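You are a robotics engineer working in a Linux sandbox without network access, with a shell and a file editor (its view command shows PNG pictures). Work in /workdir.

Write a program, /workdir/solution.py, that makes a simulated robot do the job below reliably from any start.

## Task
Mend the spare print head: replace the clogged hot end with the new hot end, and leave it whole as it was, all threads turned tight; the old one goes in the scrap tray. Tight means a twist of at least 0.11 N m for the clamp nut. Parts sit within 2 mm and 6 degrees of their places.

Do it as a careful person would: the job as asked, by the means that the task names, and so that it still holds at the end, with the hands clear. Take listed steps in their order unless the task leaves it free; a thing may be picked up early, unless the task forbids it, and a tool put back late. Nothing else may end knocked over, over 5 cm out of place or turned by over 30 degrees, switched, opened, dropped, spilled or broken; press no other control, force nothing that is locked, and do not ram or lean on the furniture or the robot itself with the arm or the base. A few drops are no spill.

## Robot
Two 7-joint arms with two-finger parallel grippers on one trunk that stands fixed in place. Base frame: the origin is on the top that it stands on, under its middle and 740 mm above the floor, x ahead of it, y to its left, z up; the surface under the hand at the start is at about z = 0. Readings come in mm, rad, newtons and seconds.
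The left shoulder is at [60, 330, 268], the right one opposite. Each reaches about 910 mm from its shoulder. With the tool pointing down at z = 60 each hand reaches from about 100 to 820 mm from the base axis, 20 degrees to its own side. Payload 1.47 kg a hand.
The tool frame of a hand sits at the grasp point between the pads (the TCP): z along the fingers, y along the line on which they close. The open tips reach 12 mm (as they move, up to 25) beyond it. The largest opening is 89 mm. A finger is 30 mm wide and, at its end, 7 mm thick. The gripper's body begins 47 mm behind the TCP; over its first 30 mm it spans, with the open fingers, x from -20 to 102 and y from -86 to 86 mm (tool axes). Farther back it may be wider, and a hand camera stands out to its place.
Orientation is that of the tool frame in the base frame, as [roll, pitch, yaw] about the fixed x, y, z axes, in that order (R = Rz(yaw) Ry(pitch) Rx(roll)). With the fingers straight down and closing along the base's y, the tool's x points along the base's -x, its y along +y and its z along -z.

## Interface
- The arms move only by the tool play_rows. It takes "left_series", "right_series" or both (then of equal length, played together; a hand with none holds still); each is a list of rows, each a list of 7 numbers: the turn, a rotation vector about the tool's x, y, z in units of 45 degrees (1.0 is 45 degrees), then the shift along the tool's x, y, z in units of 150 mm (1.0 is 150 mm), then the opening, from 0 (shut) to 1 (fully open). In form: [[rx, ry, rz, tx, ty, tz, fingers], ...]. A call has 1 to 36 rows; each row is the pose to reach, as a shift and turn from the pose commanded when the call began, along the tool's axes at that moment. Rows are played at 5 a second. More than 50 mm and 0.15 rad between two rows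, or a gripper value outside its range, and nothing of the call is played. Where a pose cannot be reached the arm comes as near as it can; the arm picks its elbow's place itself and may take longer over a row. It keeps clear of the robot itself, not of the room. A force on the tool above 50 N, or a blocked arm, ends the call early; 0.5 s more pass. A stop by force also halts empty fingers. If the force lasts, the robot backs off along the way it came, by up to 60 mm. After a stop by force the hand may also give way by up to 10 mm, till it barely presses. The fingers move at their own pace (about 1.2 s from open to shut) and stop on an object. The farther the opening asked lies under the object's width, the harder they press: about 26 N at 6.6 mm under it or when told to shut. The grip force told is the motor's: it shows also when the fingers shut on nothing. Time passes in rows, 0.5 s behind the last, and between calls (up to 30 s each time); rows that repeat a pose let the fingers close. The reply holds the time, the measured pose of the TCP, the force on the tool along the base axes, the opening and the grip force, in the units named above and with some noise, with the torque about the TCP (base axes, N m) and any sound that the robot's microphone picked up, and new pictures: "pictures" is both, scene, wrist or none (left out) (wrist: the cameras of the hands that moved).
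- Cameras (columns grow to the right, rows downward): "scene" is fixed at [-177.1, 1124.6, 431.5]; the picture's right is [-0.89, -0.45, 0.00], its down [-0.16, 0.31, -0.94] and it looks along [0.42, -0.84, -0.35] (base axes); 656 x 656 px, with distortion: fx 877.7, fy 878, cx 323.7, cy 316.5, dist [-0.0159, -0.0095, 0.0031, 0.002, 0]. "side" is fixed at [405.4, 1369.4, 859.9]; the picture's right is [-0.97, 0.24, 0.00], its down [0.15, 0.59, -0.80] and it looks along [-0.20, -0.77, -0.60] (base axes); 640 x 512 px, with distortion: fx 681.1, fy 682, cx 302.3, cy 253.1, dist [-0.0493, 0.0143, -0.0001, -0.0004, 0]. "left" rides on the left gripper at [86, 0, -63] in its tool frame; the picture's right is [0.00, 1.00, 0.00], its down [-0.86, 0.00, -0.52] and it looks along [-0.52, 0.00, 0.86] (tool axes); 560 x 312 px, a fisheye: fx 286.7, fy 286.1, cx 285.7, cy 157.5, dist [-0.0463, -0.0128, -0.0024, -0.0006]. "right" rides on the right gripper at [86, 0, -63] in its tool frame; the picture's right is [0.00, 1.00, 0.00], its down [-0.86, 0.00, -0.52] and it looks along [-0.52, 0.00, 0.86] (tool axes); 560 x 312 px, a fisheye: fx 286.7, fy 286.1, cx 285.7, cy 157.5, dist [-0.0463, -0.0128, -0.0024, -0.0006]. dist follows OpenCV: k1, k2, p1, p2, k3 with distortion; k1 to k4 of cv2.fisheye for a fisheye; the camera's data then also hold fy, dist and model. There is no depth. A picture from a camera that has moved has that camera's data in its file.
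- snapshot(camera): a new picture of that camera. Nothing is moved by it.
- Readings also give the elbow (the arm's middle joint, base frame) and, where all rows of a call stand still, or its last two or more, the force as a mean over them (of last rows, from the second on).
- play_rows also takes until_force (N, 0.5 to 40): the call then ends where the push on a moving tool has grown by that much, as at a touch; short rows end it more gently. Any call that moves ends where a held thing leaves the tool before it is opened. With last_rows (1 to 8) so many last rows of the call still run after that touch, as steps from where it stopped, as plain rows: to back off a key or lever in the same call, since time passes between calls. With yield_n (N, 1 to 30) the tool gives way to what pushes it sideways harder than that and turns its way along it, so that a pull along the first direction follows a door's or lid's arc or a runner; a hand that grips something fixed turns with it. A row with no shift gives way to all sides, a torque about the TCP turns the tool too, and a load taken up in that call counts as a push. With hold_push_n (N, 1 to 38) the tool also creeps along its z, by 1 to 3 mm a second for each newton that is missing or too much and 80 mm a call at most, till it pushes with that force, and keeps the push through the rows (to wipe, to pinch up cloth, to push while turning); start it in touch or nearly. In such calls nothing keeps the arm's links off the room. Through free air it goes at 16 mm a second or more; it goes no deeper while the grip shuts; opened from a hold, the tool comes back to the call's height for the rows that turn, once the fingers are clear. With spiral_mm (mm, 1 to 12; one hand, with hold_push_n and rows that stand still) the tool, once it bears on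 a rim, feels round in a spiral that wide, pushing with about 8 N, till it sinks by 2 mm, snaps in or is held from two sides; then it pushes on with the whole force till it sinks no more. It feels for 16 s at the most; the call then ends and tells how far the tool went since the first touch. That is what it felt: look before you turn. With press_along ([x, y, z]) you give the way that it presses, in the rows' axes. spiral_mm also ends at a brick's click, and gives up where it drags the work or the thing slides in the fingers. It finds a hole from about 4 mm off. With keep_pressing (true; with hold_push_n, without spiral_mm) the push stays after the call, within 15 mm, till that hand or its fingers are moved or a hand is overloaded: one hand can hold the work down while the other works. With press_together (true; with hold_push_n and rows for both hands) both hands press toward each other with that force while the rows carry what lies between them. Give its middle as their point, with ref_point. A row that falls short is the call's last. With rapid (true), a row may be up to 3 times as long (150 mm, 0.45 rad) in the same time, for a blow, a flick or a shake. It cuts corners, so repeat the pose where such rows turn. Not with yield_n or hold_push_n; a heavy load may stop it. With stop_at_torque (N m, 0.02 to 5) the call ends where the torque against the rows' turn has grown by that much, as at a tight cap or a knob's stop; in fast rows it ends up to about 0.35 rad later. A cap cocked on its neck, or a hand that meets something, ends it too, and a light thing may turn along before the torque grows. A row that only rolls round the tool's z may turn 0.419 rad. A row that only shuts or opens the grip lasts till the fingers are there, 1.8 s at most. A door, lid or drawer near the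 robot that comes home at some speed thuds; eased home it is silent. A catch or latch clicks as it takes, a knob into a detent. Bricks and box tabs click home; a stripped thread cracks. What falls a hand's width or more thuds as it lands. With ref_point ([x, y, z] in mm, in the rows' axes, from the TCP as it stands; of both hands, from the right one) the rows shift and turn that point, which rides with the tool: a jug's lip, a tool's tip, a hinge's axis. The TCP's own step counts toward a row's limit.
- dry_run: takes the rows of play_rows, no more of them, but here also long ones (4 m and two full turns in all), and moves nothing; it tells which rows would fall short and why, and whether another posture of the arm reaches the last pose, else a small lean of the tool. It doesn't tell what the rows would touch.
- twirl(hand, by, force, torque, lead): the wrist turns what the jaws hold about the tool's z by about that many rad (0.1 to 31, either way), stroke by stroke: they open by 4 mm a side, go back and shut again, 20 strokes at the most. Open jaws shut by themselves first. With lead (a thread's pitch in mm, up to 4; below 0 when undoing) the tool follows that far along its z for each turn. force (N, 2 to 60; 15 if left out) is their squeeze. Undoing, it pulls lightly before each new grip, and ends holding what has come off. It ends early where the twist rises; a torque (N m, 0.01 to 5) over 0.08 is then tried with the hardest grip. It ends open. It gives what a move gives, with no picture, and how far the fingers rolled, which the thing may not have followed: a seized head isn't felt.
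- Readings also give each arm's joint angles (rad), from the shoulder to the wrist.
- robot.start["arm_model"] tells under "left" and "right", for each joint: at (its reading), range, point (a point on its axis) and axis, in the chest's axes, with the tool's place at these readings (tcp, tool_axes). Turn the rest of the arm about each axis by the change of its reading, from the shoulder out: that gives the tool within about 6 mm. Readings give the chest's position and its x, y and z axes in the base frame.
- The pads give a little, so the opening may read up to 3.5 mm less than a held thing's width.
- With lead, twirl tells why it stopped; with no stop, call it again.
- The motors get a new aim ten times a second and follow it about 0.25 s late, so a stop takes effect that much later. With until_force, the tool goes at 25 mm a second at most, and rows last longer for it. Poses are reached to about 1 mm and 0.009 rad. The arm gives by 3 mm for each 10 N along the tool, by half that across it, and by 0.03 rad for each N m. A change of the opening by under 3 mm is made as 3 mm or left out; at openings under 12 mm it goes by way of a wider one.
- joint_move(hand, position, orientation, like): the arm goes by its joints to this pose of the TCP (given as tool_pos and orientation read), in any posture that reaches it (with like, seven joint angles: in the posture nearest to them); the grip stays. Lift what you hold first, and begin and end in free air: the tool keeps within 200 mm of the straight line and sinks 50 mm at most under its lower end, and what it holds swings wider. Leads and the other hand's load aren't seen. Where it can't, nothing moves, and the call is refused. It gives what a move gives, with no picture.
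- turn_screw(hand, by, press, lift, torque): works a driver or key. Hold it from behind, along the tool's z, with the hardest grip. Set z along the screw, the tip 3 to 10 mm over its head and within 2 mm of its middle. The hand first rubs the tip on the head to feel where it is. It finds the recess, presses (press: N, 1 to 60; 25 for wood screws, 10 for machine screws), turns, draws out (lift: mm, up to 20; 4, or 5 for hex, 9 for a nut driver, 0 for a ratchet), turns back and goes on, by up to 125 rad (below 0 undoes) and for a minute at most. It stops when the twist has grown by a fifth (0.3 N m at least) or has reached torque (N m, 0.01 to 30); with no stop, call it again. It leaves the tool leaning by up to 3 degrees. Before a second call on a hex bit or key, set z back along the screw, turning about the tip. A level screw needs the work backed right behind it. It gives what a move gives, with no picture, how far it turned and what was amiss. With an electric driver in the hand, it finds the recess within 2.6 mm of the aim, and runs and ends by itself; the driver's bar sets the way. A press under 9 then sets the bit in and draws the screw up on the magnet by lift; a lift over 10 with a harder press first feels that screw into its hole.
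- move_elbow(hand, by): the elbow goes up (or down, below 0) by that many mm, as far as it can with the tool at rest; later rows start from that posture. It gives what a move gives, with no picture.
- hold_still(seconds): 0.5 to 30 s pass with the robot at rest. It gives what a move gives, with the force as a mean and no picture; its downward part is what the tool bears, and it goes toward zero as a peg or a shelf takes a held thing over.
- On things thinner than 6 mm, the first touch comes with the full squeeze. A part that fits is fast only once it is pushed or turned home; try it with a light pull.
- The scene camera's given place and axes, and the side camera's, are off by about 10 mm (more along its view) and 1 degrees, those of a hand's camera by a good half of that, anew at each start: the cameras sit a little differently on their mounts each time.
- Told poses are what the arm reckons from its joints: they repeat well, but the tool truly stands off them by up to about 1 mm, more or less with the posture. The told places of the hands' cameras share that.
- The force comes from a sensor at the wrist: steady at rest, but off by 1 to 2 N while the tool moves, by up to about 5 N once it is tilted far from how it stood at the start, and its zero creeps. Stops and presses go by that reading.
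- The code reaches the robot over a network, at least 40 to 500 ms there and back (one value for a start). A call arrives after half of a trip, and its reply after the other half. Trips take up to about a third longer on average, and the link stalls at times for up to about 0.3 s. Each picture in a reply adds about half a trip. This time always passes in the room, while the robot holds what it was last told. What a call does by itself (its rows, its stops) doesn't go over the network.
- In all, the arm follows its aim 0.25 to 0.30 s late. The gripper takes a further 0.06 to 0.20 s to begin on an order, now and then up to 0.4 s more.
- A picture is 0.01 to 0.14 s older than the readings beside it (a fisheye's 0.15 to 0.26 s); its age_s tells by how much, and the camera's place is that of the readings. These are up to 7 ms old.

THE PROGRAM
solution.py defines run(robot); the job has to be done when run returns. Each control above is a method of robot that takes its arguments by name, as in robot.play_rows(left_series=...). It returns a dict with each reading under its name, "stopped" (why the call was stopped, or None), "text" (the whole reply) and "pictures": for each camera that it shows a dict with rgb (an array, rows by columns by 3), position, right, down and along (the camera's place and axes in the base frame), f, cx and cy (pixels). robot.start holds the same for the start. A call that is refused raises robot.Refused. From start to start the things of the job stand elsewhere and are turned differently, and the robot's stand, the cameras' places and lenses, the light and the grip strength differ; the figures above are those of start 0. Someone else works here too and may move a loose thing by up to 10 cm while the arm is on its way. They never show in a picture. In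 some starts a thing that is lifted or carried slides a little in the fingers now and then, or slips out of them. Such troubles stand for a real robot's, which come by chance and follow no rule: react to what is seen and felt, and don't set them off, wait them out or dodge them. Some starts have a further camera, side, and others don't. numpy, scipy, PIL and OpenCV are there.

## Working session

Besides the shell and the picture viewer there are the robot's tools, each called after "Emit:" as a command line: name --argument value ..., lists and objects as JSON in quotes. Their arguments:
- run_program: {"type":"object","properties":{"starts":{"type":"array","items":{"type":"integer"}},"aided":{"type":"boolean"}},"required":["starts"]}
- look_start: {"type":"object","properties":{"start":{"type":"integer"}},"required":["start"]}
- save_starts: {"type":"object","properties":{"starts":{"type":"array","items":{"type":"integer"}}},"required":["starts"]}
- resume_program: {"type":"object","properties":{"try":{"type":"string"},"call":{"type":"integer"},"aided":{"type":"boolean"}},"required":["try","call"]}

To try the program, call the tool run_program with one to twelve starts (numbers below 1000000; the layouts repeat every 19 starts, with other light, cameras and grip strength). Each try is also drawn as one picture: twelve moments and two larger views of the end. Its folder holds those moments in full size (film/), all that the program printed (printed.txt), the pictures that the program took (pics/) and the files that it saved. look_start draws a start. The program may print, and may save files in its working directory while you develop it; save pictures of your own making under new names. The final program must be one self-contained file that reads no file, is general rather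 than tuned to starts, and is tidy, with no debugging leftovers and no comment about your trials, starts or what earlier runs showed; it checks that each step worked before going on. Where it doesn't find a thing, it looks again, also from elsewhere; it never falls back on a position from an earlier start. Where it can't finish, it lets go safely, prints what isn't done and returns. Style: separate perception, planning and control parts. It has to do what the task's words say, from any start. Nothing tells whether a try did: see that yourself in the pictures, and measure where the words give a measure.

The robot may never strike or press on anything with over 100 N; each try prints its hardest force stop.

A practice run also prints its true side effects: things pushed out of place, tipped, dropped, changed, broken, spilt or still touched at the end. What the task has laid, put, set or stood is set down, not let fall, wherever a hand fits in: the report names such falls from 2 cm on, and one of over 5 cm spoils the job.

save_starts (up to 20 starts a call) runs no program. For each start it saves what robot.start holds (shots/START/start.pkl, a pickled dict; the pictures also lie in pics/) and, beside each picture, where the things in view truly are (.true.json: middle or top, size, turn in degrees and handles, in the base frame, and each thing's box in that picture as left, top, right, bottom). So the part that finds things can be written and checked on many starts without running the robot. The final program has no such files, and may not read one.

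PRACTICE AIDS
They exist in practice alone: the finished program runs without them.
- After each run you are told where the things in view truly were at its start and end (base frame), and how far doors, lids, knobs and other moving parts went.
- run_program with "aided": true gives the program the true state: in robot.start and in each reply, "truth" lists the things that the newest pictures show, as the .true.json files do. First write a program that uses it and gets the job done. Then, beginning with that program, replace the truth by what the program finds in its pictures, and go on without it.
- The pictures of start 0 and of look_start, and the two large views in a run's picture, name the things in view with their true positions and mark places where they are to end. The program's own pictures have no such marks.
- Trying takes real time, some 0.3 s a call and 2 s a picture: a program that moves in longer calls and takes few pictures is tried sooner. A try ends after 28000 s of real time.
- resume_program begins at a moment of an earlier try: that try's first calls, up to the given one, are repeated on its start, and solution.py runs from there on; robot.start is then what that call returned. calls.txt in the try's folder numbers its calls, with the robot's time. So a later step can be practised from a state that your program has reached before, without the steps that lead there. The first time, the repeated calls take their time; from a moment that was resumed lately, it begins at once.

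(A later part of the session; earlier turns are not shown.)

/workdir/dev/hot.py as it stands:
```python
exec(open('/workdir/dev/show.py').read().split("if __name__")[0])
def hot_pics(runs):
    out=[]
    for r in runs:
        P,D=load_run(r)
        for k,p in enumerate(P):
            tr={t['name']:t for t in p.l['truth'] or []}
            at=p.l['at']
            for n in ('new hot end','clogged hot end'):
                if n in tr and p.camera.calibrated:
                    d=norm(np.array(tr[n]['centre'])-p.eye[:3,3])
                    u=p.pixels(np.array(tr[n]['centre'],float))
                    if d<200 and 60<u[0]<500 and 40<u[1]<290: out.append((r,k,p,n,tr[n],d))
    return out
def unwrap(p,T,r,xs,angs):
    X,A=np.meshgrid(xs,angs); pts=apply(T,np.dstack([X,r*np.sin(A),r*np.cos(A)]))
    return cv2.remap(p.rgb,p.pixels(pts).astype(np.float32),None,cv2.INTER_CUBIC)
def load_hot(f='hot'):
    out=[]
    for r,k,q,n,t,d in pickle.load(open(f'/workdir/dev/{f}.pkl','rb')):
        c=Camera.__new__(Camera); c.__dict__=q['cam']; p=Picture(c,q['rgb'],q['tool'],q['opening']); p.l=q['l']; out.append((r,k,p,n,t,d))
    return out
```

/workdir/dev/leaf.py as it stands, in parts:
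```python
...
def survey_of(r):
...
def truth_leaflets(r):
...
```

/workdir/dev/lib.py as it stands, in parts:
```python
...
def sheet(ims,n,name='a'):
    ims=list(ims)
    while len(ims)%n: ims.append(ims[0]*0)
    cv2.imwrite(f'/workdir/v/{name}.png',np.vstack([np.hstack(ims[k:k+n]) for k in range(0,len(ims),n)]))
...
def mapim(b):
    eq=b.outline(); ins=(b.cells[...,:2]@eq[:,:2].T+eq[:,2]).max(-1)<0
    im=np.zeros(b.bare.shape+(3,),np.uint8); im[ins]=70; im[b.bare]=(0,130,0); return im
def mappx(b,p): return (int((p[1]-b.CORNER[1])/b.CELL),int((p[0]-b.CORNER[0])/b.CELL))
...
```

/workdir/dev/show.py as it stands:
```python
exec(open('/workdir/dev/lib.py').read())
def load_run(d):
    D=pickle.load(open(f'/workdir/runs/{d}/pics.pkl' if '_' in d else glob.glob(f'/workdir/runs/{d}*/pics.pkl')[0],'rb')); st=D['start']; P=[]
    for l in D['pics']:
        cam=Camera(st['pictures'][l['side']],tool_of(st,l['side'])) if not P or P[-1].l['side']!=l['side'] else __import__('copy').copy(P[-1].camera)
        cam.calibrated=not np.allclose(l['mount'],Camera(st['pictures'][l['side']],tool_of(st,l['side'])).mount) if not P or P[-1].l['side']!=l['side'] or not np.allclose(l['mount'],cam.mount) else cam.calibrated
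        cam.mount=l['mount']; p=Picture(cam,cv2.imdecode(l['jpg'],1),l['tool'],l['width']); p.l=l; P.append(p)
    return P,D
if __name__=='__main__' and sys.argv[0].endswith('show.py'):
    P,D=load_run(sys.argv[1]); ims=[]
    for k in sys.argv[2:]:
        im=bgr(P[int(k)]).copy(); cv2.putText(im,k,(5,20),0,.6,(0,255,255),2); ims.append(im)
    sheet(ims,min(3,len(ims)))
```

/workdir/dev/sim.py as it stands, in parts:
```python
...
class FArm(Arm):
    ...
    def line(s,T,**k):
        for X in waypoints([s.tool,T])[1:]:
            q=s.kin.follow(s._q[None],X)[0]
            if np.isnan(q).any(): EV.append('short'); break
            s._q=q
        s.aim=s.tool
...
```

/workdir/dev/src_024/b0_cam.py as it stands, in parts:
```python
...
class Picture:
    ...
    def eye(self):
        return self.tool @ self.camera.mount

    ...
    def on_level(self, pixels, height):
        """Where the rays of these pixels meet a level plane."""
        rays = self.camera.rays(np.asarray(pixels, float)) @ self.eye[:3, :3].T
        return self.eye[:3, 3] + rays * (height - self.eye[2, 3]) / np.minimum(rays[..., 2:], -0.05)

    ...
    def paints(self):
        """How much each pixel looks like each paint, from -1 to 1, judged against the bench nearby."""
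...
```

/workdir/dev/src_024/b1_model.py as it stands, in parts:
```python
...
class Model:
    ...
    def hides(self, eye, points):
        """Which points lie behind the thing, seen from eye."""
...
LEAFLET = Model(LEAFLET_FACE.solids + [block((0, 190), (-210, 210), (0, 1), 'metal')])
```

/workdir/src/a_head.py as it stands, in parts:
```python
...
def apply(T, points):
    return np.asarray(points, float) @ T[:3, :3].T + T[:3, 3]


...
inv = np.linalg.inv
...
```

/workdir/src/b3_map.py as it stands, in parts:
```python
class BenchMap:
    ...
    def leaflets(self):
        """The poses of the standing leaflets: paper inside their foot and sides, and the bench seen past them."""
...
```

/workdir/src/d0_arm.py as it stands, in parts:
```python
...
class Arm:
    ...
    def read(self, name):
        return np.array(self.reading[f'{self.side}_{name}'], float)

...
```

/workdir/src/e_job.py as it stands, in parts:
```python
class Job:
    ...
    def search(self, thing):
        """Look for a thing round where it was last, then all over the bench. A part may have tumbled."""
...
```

```bash
cd /workdir && cat > dev/st.py <<'E'
import sys,re,pickle
NM={'clamp_nut':'clamp nut','fan_shroud':'fan shroud','clogged_end':'clogged hot end','new_end':'new hot end'}
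for r in sys.argv[1:]:
    D=pickle.load(open(f'/workdir/runs/{r}/pics.pkl','rb')); L=open(f'/workdir/runs/{r}/log.txt').read().split('\n'); print('==',r); nm=None; n=0; miss=0
    for i,l in enumerate(L):
        s=l.strip(); w=s.split()
        if s.startswith('DROP'): print(i+1,s)
        if s.startswith('study') and w[1] in NM: nm=NM[w[1]]
        elif s.startswith('study'):
            k=[int(x) for x in re.findall(r'pic(\d+)',w[1])]
            tr=[t for j in k for t in D['pics'][j]['truth'] or [] if t['name']==nm]
            if '-> False' in s and not tr: miss+=1; continue
            n+=1
            if n<=int(__import__('os').environ.get('N',8)): print('  ',i+1,nm.split()[0],k[0],s.split('->')[1].strip(),'| true',tr and (tr[0]['centre'],tr[0]['yaw'],tr[0]['tilt']))
    print('  studies',n,'others',miss)
E
python3 dev/st.py 025_start{76,77,78,81,84,86,90,93} | cut -c1-150
```

```text
== 025_start76
139 DROP clamp nut from 135
   153 clamp 19 True (253.10 355.62 59.00 | 0.0 -0.0 0.2) up 0 seat 1 score 0.58 | true ([253.0, 356.0, 75.0], -40.0, 0)
170 DROP clamp nut from 128
   184 clamp 25 True (253.10 355.62 59.00 | 0.0 -0.0 0.2) up 0 seat 1 score 0.58 | true ([253.0, 356.0, 75.0], 73.0, 0)
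201 DROP clamp nut from 113
   215 clamp 31 True (253.10 355.62 59.00 | 0.0 -0.0 0.2) up 0 seat 1 score 0.61 | true ([253.0, 356.0, 75.0], 158.0, 0)
232 DROP clamp nut from 122
   246 clamp 37 True (253.10 355.62 59.00 | 0.0 -0.0 0.2) up 0 seat 1 score 0.60 | true ([253.0, 356.0, 75.0], -86.0, 0)
263 DROP clamp nut from 133
   277 clamp 43 True (279.64 302.02 6.47 | -67.6 31.6 36.8) up 0 seat 0 score 0.77 | true ([275.0, 312.0, 9.0], -7.0, 69)
   296 clamp 47 True (279.72 302.55 5.49 | -60.2 -45.6 3.2) up 0 seat 0 score 0.81 | true ([275.0, 312.0, 9.0], -7.0, 69)
   327 clamp 51 True (337.19 447.85 34.50 | -178.0 -7.6 -50.1) up 0 seat 0 score 0.72 | true ([339.0, 447.0, 11.0], -68.0, 0)
   350 clamp 55 True (338.76 450.30 33.80 | -179.4 7.6 107.0) up 0 seat 0 score 0.69 | true ([340.0, 449.0, 11.0], -70.0, 0)
  studies 15 others 0
== 025_start77
140 DROP clamp nut from 124
   154 clamp 19 True (253.24 356.09 59.00 | 0.0 0.0 -0.1) up 0 seat 1 score 0.76 | true ([253.0, 356.0, 75.0], -17.0, 0)
198 DROP fan shroud from 98
   211 fan 29 True (231.94 370.45 34.41 | -0.1 -5.5 -2.4) up 0 seat 0 score 0.76 | true ([229.0, 371.0, 53.0], -92.0, 6)
   243 fan 33 True (96.94 572.20 0.00 | 0.0 0.0 -45.0) up 1 seat 0 score 0.73 | true ([95.0, 574.0, 19.0], -135.0, 0)
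285 DROP clogged hot end from 98
   299 clogged 43 True (209.86 370.16 44.00 | 0.0 0.0 -0.1) up 0 seat 1 score 0.62 | true ([209.0, 370.0, 44.0], -90.0, 30)
313 DROP clogged hot end from 110
   327 clogged 49 True (210.54 372.95 49.54 | 143.1 -3.8 -14.5) up 0 seat 0 score 0.62 | true ([211.0, 373.0, 49.0], -115.0, 67)
   359 clogged 53 True (312.39 169.76 10.80 | 0.0 0.0 141.8) up 1 seat 0 score 0.57 | true ([312.0, 169.0, 11.0], 52.0, 80)
399 DROP new hot end from 54
   413 new 63 True (201.70 139.43 10.80 | 0.0 0.0 -113.5) up 1 seat 0 score 0.66 | true ([201.0, 139.0, 11.0], 157.0, 21)
  studies 7 others 0
== 025_start78
144 DROP clamp nut from 115
   158 clamp 18 True (139.12 -135.06 59.00 | 0.0 0.0 44.8) up 0 seat 1 score 0.73 | true ([139.0, -135.0, 75.0], 25.0, 0)
202 DROP fan shroud from 104
   215 fan 28 True (112.94 -141.34 31.00 | 0.0 0.0 44.8) up 0 seat 1 score 0.56 | true ([112.0, -143.0, 50.0], -45.0, 0)
283 DROP new hot end from 64
   297 new 42 True (350.99 -236.93 10.80 | 0.0 0.0 176.2) up 1 seat 0 score 0.58 | true ([351.0, -236.0, 11.0], 88.0, 16)
  studies 3 others 0
== 025_start81
167 DROP fan shroud from 138
   180 fan 23 False (192.42 236.26 0.00 | 0.0 0.0 -159.3) up 0 seat 0 score 0.28 | true ([156.0, 211.0, 26.0], -47.0, 167)
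   190 fan 27 True (157.78 212.15 44.33 | 179.8 -12.9 -136.9) up 0 seat 0 score 0.64 | true ([156.0, 211.0, 26.0], -47.0, 167)
   222 fan 31 True (279.70 109.56 35.23 | -22.8 -89.9 -112.0) up 0 seat 0 score 0.66 | true ([293.0, 123.0, 33.0], 135.0, 90)
   254 fan 35 True (341.82 48.67 0.00 | 0.0 0.0 135.0) up 1 seat 0 score 0.75 | true ([343.0, 47.0, 19.0], 45.0, 0)
269 DROP fan shroud from 61
   282 fan 41 True (355.56 37.83 0.00 | 0.0 0.0 129.2) up 1 seat 0 score 0.76 | true ([357.0, 36.0, 19.0], 39.0, 0)
325 DROP clogged hot end from 140
   340 clogged 51 False (-69.53 -22.46 10.80 | 0.0 0.0 23.6) up 0 seat 0 score 0.33 | true ([58.0, 224.0, 11.0], 28.0, 100)
   348 clogged 53 False (238.99 207.75 10.80 | 0.0 0.0 0.0) up 0 seat 0 score 0.31 | true ([58.0, 224.0, 11.0], 28.0, 100)
   356 clogged 56 False (113.13 312.70 10.80 | 0.0 0.0 -102.1) up 0 seat 0 score 0.30 | true ([58.0, 224.0, 11.0], 28.0, 100)
468 DROP new hot end from 54
  studies 13 others 0
== 025_start84
   229 new 31 True (333.56 196.00 10.80 | 0.0 0.0 -39.4) up 1 seat 0 score 0.66 | true ([334.0, 196.0, 11.0], -130.0, 11)
244 DROP new hot end from 104
   258 new 37 True (362.30 201.93 10.80 | 0.0 0.0 -51.9) up 1 seat 0 score 0.67 | true ([362.0, 202.0, 11.0], -143.0, 19)
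352 DROP clamp nut from 91
   366 clamp 56 True (319.59 323.39 22.35 | 179.0 0.4 0.7) up 0 seat 0 score 0.72 | true ([319.0, 323.0, 11.0], -162.0, 180)
   399 clamp 60 True (308.38 199.35 9.38 | -91.1 -9.6 -44.9) up 0 seat 0 score 0.87 | true ([316.0, 208.0, 11.0], 134.0, 90)
   432 clamp 64 True (339.79 372.98 7.13 | 69.5 -17.2 7.4) up 0 seat 0 score 0.80 | true ([340.0, 363.0, 9.0], -16.0, 69)
   464 clamp 68 True (346.34 167.71 32.91 | 179.4 19.0 -5.3) up 0 seat 0 score 0.71 | true ([340.0, 168.0, 11.0], -40.0, 0)
   496 clamp 72 True (320.84 312.56 4.20 | -16.7 -66.7 -68.6) up 0 seat 0 score 0.77 | true ([320.0, 323.0, 9.0], 15.0, 69)
   528 clamp 76 True (339.81 171.77 33.26 | 171.8 -3.2 -48.0) up 0 seat 0 score 0.74 | true ([338.0, 170.0, 11.0], -10.0, 0)
  studies 42 others 0
== 025_start86
140 DROP clamp nut from 115
   154 clamp 19 True (253.42 256.64 59.00 | 0.0 -0.0 0.1) up 0 seat 1 score 0.60 | true ([253.0, 256.0, 75.0], -5.0, 0)
172 DROP clamp nut from 146
   199 clamp 32 True (163.90 672.50 9.21 | 85.3 -47.0 99.9) up 0 seat 0 score 0.86 | true ([175.0, 673.0, 11.0], 97.0, 90)
   231 clamp 36 True (323.26 359.89 33.56 | 175.5 -19.7 -98.3) up 0 seat 0 score 0.64 | true ([321.0, 354.0, 11.0], 64.0, 0)
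   263 clamp 40 True (320.57 331.29 6.70 | -66.5 -27.8 -6.5) up 0 seat 0 score 0.76 | true ([319.0, 340.0, 9.0], 55.0, 69)
   295 clamp 44 True (320.20 348.12 34.44 | 174.1 1.5 139.3) up 0 seat 0 score 0.77 | true ([321.0, 348.0, 11.0], -102.0, 0)
   318 clamp 48 True (321.44 344.59 34.67 | 180.0 7.1 -113.0) up 0 seat 0 score 0.78 | true ([321.0, 345.0, 11.0], -103.0, 0)
   339 clamp 52 True (320.82 343.90 34.66 | 173.6 -1.9 124.0) up 0 seat 0 score 0.77 | true ([321.0, 344.0, 11.0], -103.0, 0)
   360 clamp 56 True (320.76 342.61 34.31 | 176.5 -3.7 83.8) up 0 seat 0 score 0.78 | true ([321.0, 342.0, 11.0], -104.0, 0)
  studies 13 others 0
== 025_start90
140 DROP clamp nut from 129
   154 clamp 19 True (253.23 256.00 59.00 | 0.0 0.0 0.0) up 0 seat 1 score 0.48 | true ([253.0, 256.0, 75.0], -15.0, 0)
171 DROP clamp nut from 134
   185 clamp 25 True (253.23 256.00 59.00 | 0.0 0.0 0.0) up 0 seat 1 score 0.59 | true ([253.0, 256.0, 75.0], 75.0, 0)
256 DROP clogged hot end from 84
   270 clogged 39 True (209.82 269.97 44.00 | 0.0 0.0 0.0) up 0 seat 1 score 0.67 | true ([209.0, 270.0, 44.0], -90.0, 7)
   315 new 49 False (289.97 -224.33 10.80 | 0.0 0.0 75.0) up 0 seat 0 score 0.30 | true ([163.0, 47.0, 11.0], 5.0, 21)
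   323 new 52 False (286.01 -227.26 10.80 | 0.0 0.0 -90.0) up 0 seat 0 score 0.27 | true ([163.0, 47.0, 11.0], 5.0, 21)
   331 new 55 False (286.79 -115.04 10.80 | 0.0 0.0 -99.3) up 0 seat 0 score 0.34 | true ([163.0, 47.0, 11.0], 5.0, 21)
   346 new 59 False (389.56 -190.41 10.80 | 0.0 0.0 -95.7) up 0 seat 0 score 0.29 | true ([163.0, 47.0, 11.0], 5.0, 21)
   356 new 63 True (163.32 46.06 10.80 | 0.0 0.0 94.1) up 1 seat 0 score 0.72 | true ([163.0, 47.0, 11.0], 5.0, 21)
370 DROP new hot end from 87
538 DROP fan shroud from 75
  studies 13 others 0
== 025_start93
166 DROP fan shroud from 107
   179 fan 23 True (229.64 270.51 31.00 | 0.0 0.0 0.1) up 0 seat 1 score 0.70 | true ([228.0, 270.0, 50.0], -90.0, 0)
195 DROP fan shroud from 143
   207 fan 29 True (279.77 370.54 37.97 | 179.6 -0.2 -26.4) up 0 seat 0 score 0.66 | true ([278.0, 371.0, 19.0], 64.0, 180)
   239 fan 33 False (377.59 79.52 0.00 | 0.0 0.0 -167.9) up 0 seat 0 score 0.43 | true ([341.0, 72.0, 19.0], -80.0, 180)
   251 fan 38 False (359.74 43.65 0.00 | 0.0 0.0 113.6) up 0 seat 0 score 0.39 | true ([341.0, 72.0, 19.0], -80.0, 180)
   261 fan 42 True (338.89 72.28 38.00 | -179.6 0.1 -170.1) up 0 seat 0 score 0.66 | true ([341.0, 72.0, 19.0], -80.0, 180)
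   293 fan 46 True (340.57 26.56 35.79 | 76.7 -89.1 12.9) up 0 seat 0 score 0.66 | true ([341.0, 7.0, 33.0], 0.0, 90)
   325 fan 50 True (321.48 72.43 0.00 | 0.0 0.0 -136.3) up 1 seat 0 score 0.75 | true ([323.0, 73.0, 19.0], 134.0, 0)
341 DROP fan shroud from 134
   354 fan 56 True (344.18 128.00 37.74 | 179.6 -0.1 16.1) up 0 seat 0 score 0.66 | true ([343.0, 127.0, 19.0], 106.0, 180)
466 DROP fan shroud from 90
495 DROP fan shroud from 101
  studies 13 others 0
```

```bash
cd /workdir && python3 - <<'E'
import pickle,re
for r in ('025_start85','025_start94'):
    D=pickle.load(open(f'/workdir/runs/{r}/pics.pkl','rb')); print(r,[ (T[:2,3].round().tolist(),round(float(__import__('numpy').degrees(__import__('numpy').arctan2(T[1,0],T[0,0]))))) for T in D['leaflets']])
    seen={}
    for k,l in enumerate(D['pics']):
        for t in l['truth'] or []:
            if t['name'] in('leaflet','platter','turntable base'):
                key=(t['name'],tuple(round(v/6) for v in t['centre']))
                if key not in seen and len(seen)<9: seen[key]=1; print('  pic',k,l['side'],t['name'],t['centre'],t['yaw'],t['tilt'],'tool',l['tool'][:3,3].round())
    L=open(f'/workdir/runs/{r}/log.txt').read().split('\n')
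    print([ (i+1,l.strip()[:200]) for i,l in enumerate(L) if re.search(r'j0.*(stopped|force)',l)][:3])
    print([(i+1,l.strip()[:60]) for i,l in enumerate(L) if re.search(r'DROP|search|change_hands',l)][:14])
E
```

```text
025_start85 [([378.0, -480.0], 0)]
  pic 0 right leaflet [453.0, 274.0, 133.0] -75.0 0 tool [ 381. -110.  372.]
  pic 2 right leaflet [479.0, -480.0, 133.0] -90.0 0 tool [ 400. -371.  372.]
  pic 2 right turntable base [210.0, -480.0, 30.0] -90.0 0 tool [ 400. -371.  372.]
  pic 3 right platter [260.0, -680.0, 11.0] -90.0 0 tool [ 310. -595.  372.]
  pic 32 left leaflet [483.0, 304.0, 133.0] -72.0 0 tool [432. 232. 138.]
  pic 36 left leaflet [571.0, 354.0, 133.0] -66.0 0 tool [535. 293. 138.]
  pic 38 left leaflet [583.0, 361.0, 133.0] -63.0 0 tool [543. 262. 125.]
  pic 40 left leaflet [687.0, 486.0, 124.0] -90.0 11 tool [636. 427. 139.]
  pic 274 left leaflet [690.0, 530.0, 124.0] -90.0 10 tool [688. 565. 214.]
[(421, '#593 t1256 j0 [594.2, -140.7, 222.9] yaw -49 w 34.3 F [-2.0, -0.2, -1.0] Mz -0.28 q [1.1, 0.7, -0.5, 1.1, 0.2, 1.1, -0.2] stops so far: 1, the hardest at 50 N stopped (left hand): the force on the too'), (422, '#594 t1258 j0 [604.1, -152.2, 172.6] yaw -57 w 34.3 F [0.0, -0.5, 0.0] Mz 0.07 q [0.9, 0.8, -0.2, 1.2, 0.1, 0.9, -0.3] stops so far: 2, the hardest at 50 N stopped (left hand): the force on the tool p'), (426, '#598 t1264 j0 [610.4, -169.7, 179.7] yaw -63 w 34.3 F [0.8, -0.5, -0.2] Mz 0.01 q [0.6, 0.8, 0.3, 1.2, -0.5, 0.8, 0.0] stops so far: 3, the hardest at 50 N stopped (left hand): the force on the tool p')]
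[(15, 'change_hands  -> None'), (167, 'DROP fan shroud from 106'), (170, 'search fan_shroud -> None'), (195, 'DROP fan shroud from 115'), (198, 'search fan_shroud -> None'), (267, 'search fan_shroud -> None'), (299, 'search fan_shroud -> None'), (353, 'DROP clogged hot end from 148'), (356, 'search clogged_end -> None'), (790, 'search clogged_end -> None'), (1104, "search clogged_end !! Trouble('the clogged hot end is not to")]
025_start94 [([-63.0, 4.0], 179)]
  pic 6 left turntable base [140.0, 730.0, 30.0] 90.0 0 tool [309. 595. 371.]
  pic 7 left leaflet [-155.0, 3.0, 133.0] 90.0 0 tool [119.  40. 214.]
  pic 40 left leaflet [-128.0, 730.0, 133.0] 90.0 0 tool [116. 606. 119.]
  pic 40 left platter [90.0, 930.0, 11.0] 90.0 0 tool [116. 606. 119.]
  pic 43 left leaflet [-109.0, 774.0, 133.0] 91.0 0 tool [106. 490. 119.]
  pic 77 left leaflet [-153.0, 746.0, 133.0] 81.0 0 tool [-142.  349.  205.]
  pic 89 left leaflet [-7.0, 961.0, 136.0] 128.0 2 tool [ 87. 561. 119.]
  pic 89 left platter [153.0, 964.0, 11.0] 88.0 0 tool [ 87. 561. 119.]
  pic 180 left turntable base [142.0, 729.0, 30.0] 89.0 0 tool [ 93. 466. 119.]
[(300, '#329 t653 j0 [90.3, 501.4, 141.8] yaw -133 w 34.5 F [0.5, -0.1, -0.3] Mz 0.01 q [0.0, -1.6, -1.0, 2.8, -0.9, 2.0, -2.5] the left forearm leant on something, up to 46 N hardest press of base, trunk or ')]
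[(16, 'change_hands  -> None'), (169, 'DROP fan shroud from 121'), (172, 'search fan_shroud -> None'), (204, 'search fan_shroud -> None'), (283, 'DROP new hot end from 117'), (286, "search new_end !! Trouble('the new hot end is not to be foun")]
```

```bash
cd /workdir && cat dev/leaf.py; python3 dev/show.py 025_start85 0 1 2 3 4 5 6 7 8; sed -n 1,16p runs/025_start85/log.txt | cut -c1-150
```

```text
exec(open('/workdir/dev/hot.py').read())
def survey_of(r):
    if os.path.exists(f'/workdir/runs/{r}/survey.pkl'):
        b,arms,tr,D=load_survey(f'/workdir/runs/{r}/survey.pkl'); return b,tr
    P,D=load_run(r); st=D['start']
    class Rb: start=st
    b=Job(Rb).scene.bench
    n=next((k for k,p in enumerate(P) if p.l['at']['print head'] is not None),len(P))
    for p in start_pics(st)+P[:n]: b.add(p)
    return b,[t for p in P[:n] for t in p.l['truth'] or []]
def truth_leaflets(r):
    n=int(r.split('start')[1])%19
    if n==7: return [flat(-68,149,0,np.pi)]
    if n==15: return [flat(-66,57,0,np.pi)]
    out={}
    for f in glob.glob(f'/workdir/shots/{n}/pics/*.true.json')+glob.glob(f'/workdir/shots/{n+19}/pics/*.true.json'):
        for t in json.load(open(f))['things']:
            if t['name']=='leaflet': out[tuple(t['centre'])]=flat(*t['centre'][:2],0,np.radians(t['yaw']+90))@shift(-96.5)
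    return list(out.values())
def ev(r):
    b,tr=survey_of(r); L=b.leaflets(); T=truth_leaflets(r); s=r+' true %d:'%len(T)
    for l in L:
        d=min([untwist(inv(t)@l) for t in T]+[np.full(6,999.)],key=norm)
        s+=' [%.0f %.0f %.0f d %.0f %.0f %.1f front %.0f]'%(*l[:2,3],np.degrees(yaw_of(l)),d[0],d[1],np.degrees(d[5]),-apply(inv(l),(60,0,0))[0])
    print(s,flush=True)
if __name__=='__main__' and sys.argv[0].endswith('leaf.py'):
    R=[os.path.basename(d) for a in sys.argv[1:] for d in sorted(glob.glob(f'/workdir/runs/{a}*'))]
    with multiprocessing.Pool(2) as P: P.map(ev,R,1)
get_ready  -> None 
 survey  -> None [(375.14 -476.72 -0.00 | -0.0 -0.0 -0.4)]
  #1 t2 p4 [433.9, 471.0, 330.5] yaw 180 w 88.8 F [0.3, -0.2, 0.1] Mz 0.00 q [-1.1, -0.4, 0.6, 2.0, 0.2, 1.4, 2.6]  err [-0.1, -0.3, 0.5]
  #2 t3 p3 [389.6, 38.1, 329.6] yaw -180 w 88.8 F [-0.3, 0.0, 0.2] Mz 0.00 q [0.7, 0.1, 0.1, 1.7, -0.0, 1.4, -2.3]  err [-0.1, 0.2, -0.4]
  travel [12] -> 6 q [0.49, 0.12, -0.06, 1.49, 0.25, 2.02, -2.66]
  travel [12] -> 6 q [0.46, -0.42, 0.1, 2.05, 0.34, 1.98, -2.54]
  travel [12] -> 3 q [0.17, -0.39, -0.51, 2.03, 0.33, 1.62, -1.87]
  travel [12] -> 2 q [0.09, -0.4, -0.98, 1.89, 0.18, 1.66, -1.87]
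  travel [12] -> 3 q [-0.86, -0.53, 1.44, 1.62, 0.05, 1.88, 2.05]
  travel [12] -> 5 q [-0.76, -0.85, 0.98, 1.84, 0.47, 2.3, 2.71]
  travel [12] -> 3 q [-0.84, -0.7, 0.91, 2.04, -0.0, 1.55, 1.52]
  travel [12] -> 4 q [-1.01, -0.49, 0.59, 2.09, -0.28, 1.49, 1.64]
 unfitness  -> 3.68 
 unfitness  -> 21.69 
 change_hands  -> None 
  travel [96] -> 89 q [0.08, -0.28, -0.93, 1.64, -0.22, 1.67, -2.42]
```

View /workdir/v/a.png

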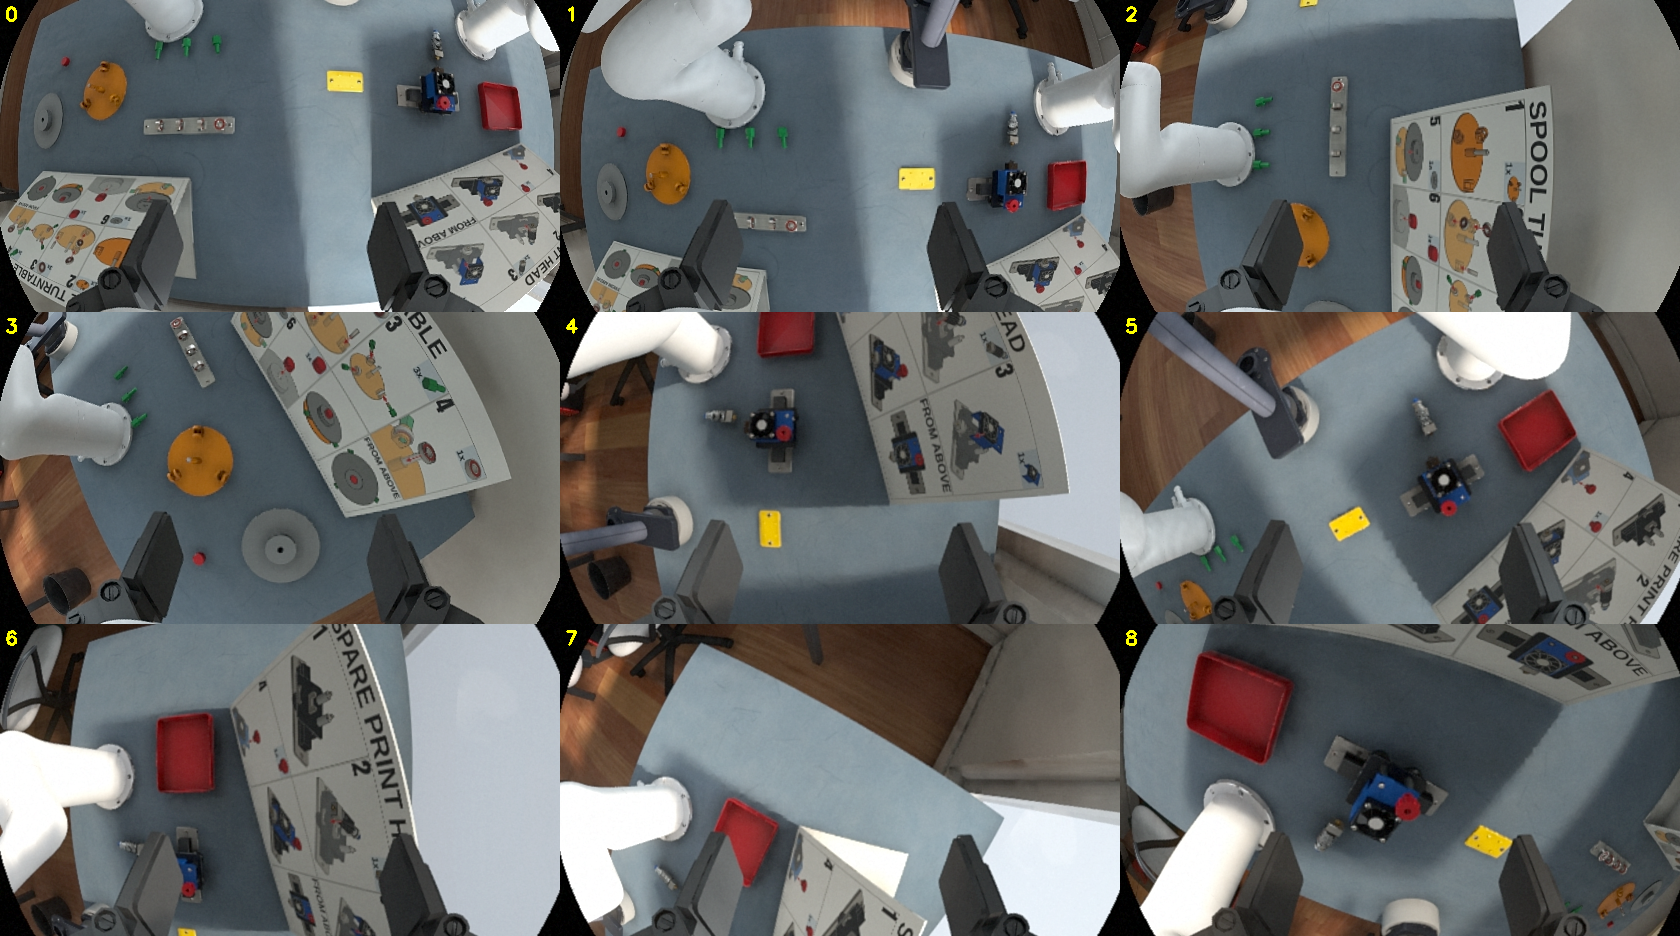

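```bash
cd /workdir && cat > /tmp/m.py <<'E'
exec(open('/workdir/dev/leaf.py').read())
b,tr=survey_of(sys.argv[1]); ims=[]
for p in b.pictures:
    im=bgr(p).copy(); im[p.bench]=im[p.bench]*.5+(0,110,0); im[(p.paints['metal']>0.3)]=im[(p.paints['metal']>0.3)]*.6+(0,0,90); ims.append(cv2.resize(im,(400,223)))
m=mapim(b)
for l in b.leaflets(): cv2.line(m,mappx(b,apply(l,(0,-210,0))),mappx(b,apply(l,(0,210,0))),(255,255,255),2)
ims.append(cv2.resize(m,(400,223))); sheet(ims,4)
E
python3 /tmp/m.py 025_start85
```

```text
(no output)
```

View /workdir/v/a.png

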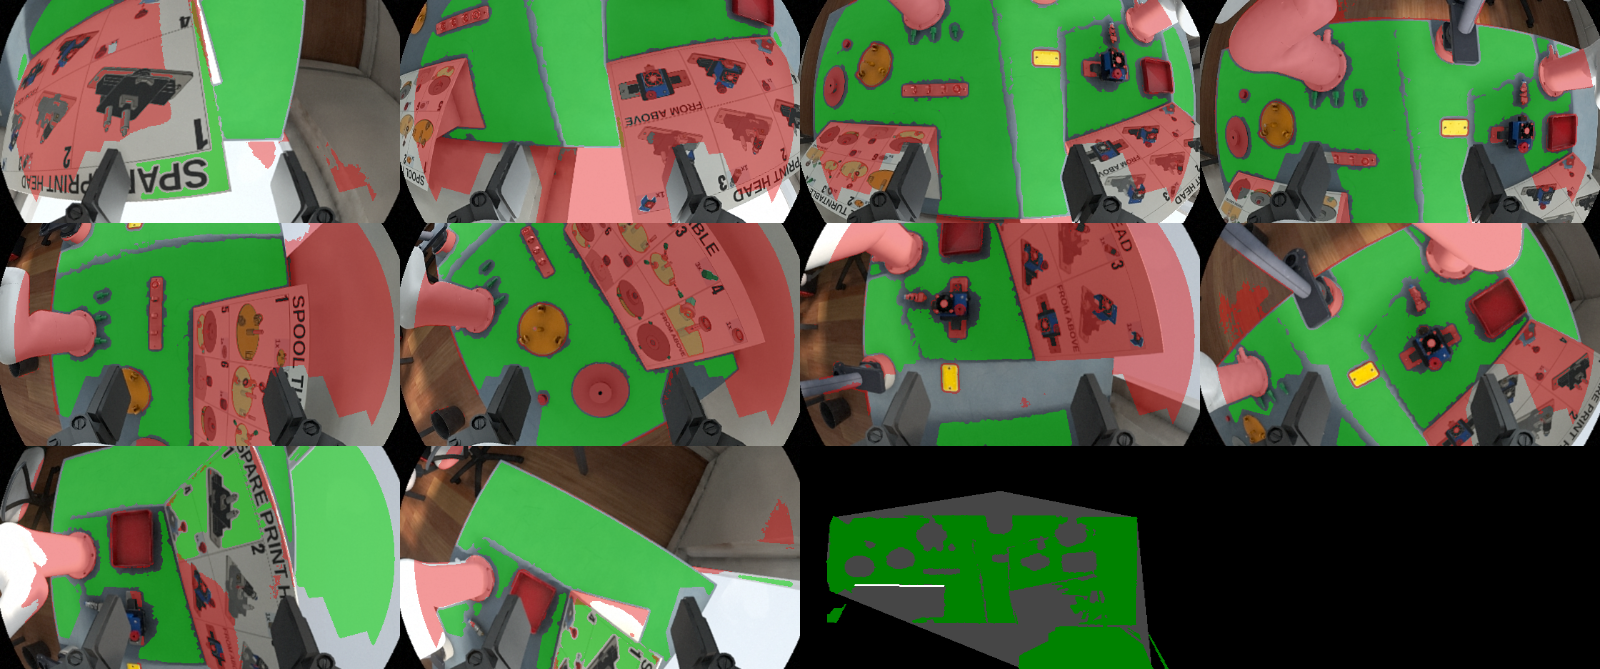

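```bash
cd /workdir && cat > dev/reg.py <<'E'
exec(open('/workdir/dev/leaf.py').read())
SC=pickle.load(open('/workdir/dev/scenes.pkl','rb'))
def regions(p):
    level = np.log(cv2.GaussianBlur(p.rgb, (0, 0), 1.3) + 8)
    slope = np.hypot(cv2.Sobel(level, cv2.CV_32F, 1, 0), cv2.Sobel(level, cv2.CV_32F, 0, 1)).max(2) / 8
    smooth = p.open_view & (slope < max(0.028, 3.2 * np.percentile(slope[p.open_view], 25)))
    labels, n = ndimage.label(ndimage.binary_opening(smooth, iterations=2))
    return labels,n,level
def feats(r):
    b,tr=survey_of(r); n=int(r.split('start')[1])%19; LF=truth_leaflets(r); out=[]
    bare=ndimage.binary_closing(SC[n]['bare'],iterations=4)
    for k,p in enumerate(b.pictures):
        labels,N,level=regions(p); area=np.bincount(labels.ravel())
        for j in np.flatnonzero(area>400)[1:]:
            yy,xx=np.nonzero(labels==j); i=np.random.default_rng(0).choice(len(xx),60); px=np.c_[xx[i],yy[i]]
            P=p.on_level(px,0); ij=((P[:,:2]-b.CORNER)/b.CELL).round().astype(int); ok=(ij>=0).all(1)&(ij<bare.shape).all(1)
            on=np.zeros(60,bool); on[ok]=bare[ij[ok,0],ij[ok,1]]
            paper=np.zeros(60,bool)
            for l in LF: paper|=LEAFLET.hides(apply(inv(l),p.eye[:3,3]),apply(inv(l),P))
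            R,G,B=level[labels==j].mean(0)
            out.append((k,id(p.camera.focal)*0+(p.l['side']=='left' if hasattr(p,'l') else k==0),area[j],B-R,2*G-R-B,(R+G+B)/3,(on&~paper).mean(),paper.mean()))
    return r,np.array(out,float)
if __name__=='__main__' and sys.argv[0].endswith('reg.py'):
    import multiprocessing
    R=[os.path.basename(os.path.dirname(d)) for d in sorted(glob.glob('/workdir/runs/02*/pics.pkl'))]
    with multiprocessing.Pool(2) as P: F=dict(P.map(feats,R,1))
    pickle.dump(F,open('/workdir/dev/reg.pkl','wb'))
E
OMP_NUM_THREADS=1 python3 dev/reg.py && cat > /tmp/sc.py <<'E'
import pickle,numpy as np,cv2
F=pickle.load(open('/workdir/dev/reg.pkl','rb')); T=[]
for r,f in F.items():
    im=np.full((130,200,3),255,np.uint8); cv2.line(im,(70,0),(70,130),(200,200,200)); cv2.line(im,(0,80),(200,80),(200,200,200))
    for k,left,a,bl,gr,li,on,paper in f[f[:,1]==1]:
        c=(0,160,0) if on>.7 else (0,0,255) if paper>.7 else (255,0,0) if on<.15 else (150,150,150)
        cv2.circle(im,(int(70+bl*220),int(80-gr*300)),1 if a<3000 else 3,c,1)
    cv2.putText(im,r[1:3]+'_'+r[9:],(120,124),0,.45,(0,0,0)); im[0]=im[:,0]=0; T.append(im)
while len(T)%8: T.append(T[0]*0)
cv2.imwrite('/workdir/v/a.png',np.vstack([np.hstack(T[k:k+8]) for k in range(0,len(T),8)]))
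E
python3 /tmp/sc.py
```

```text
(no output)
```

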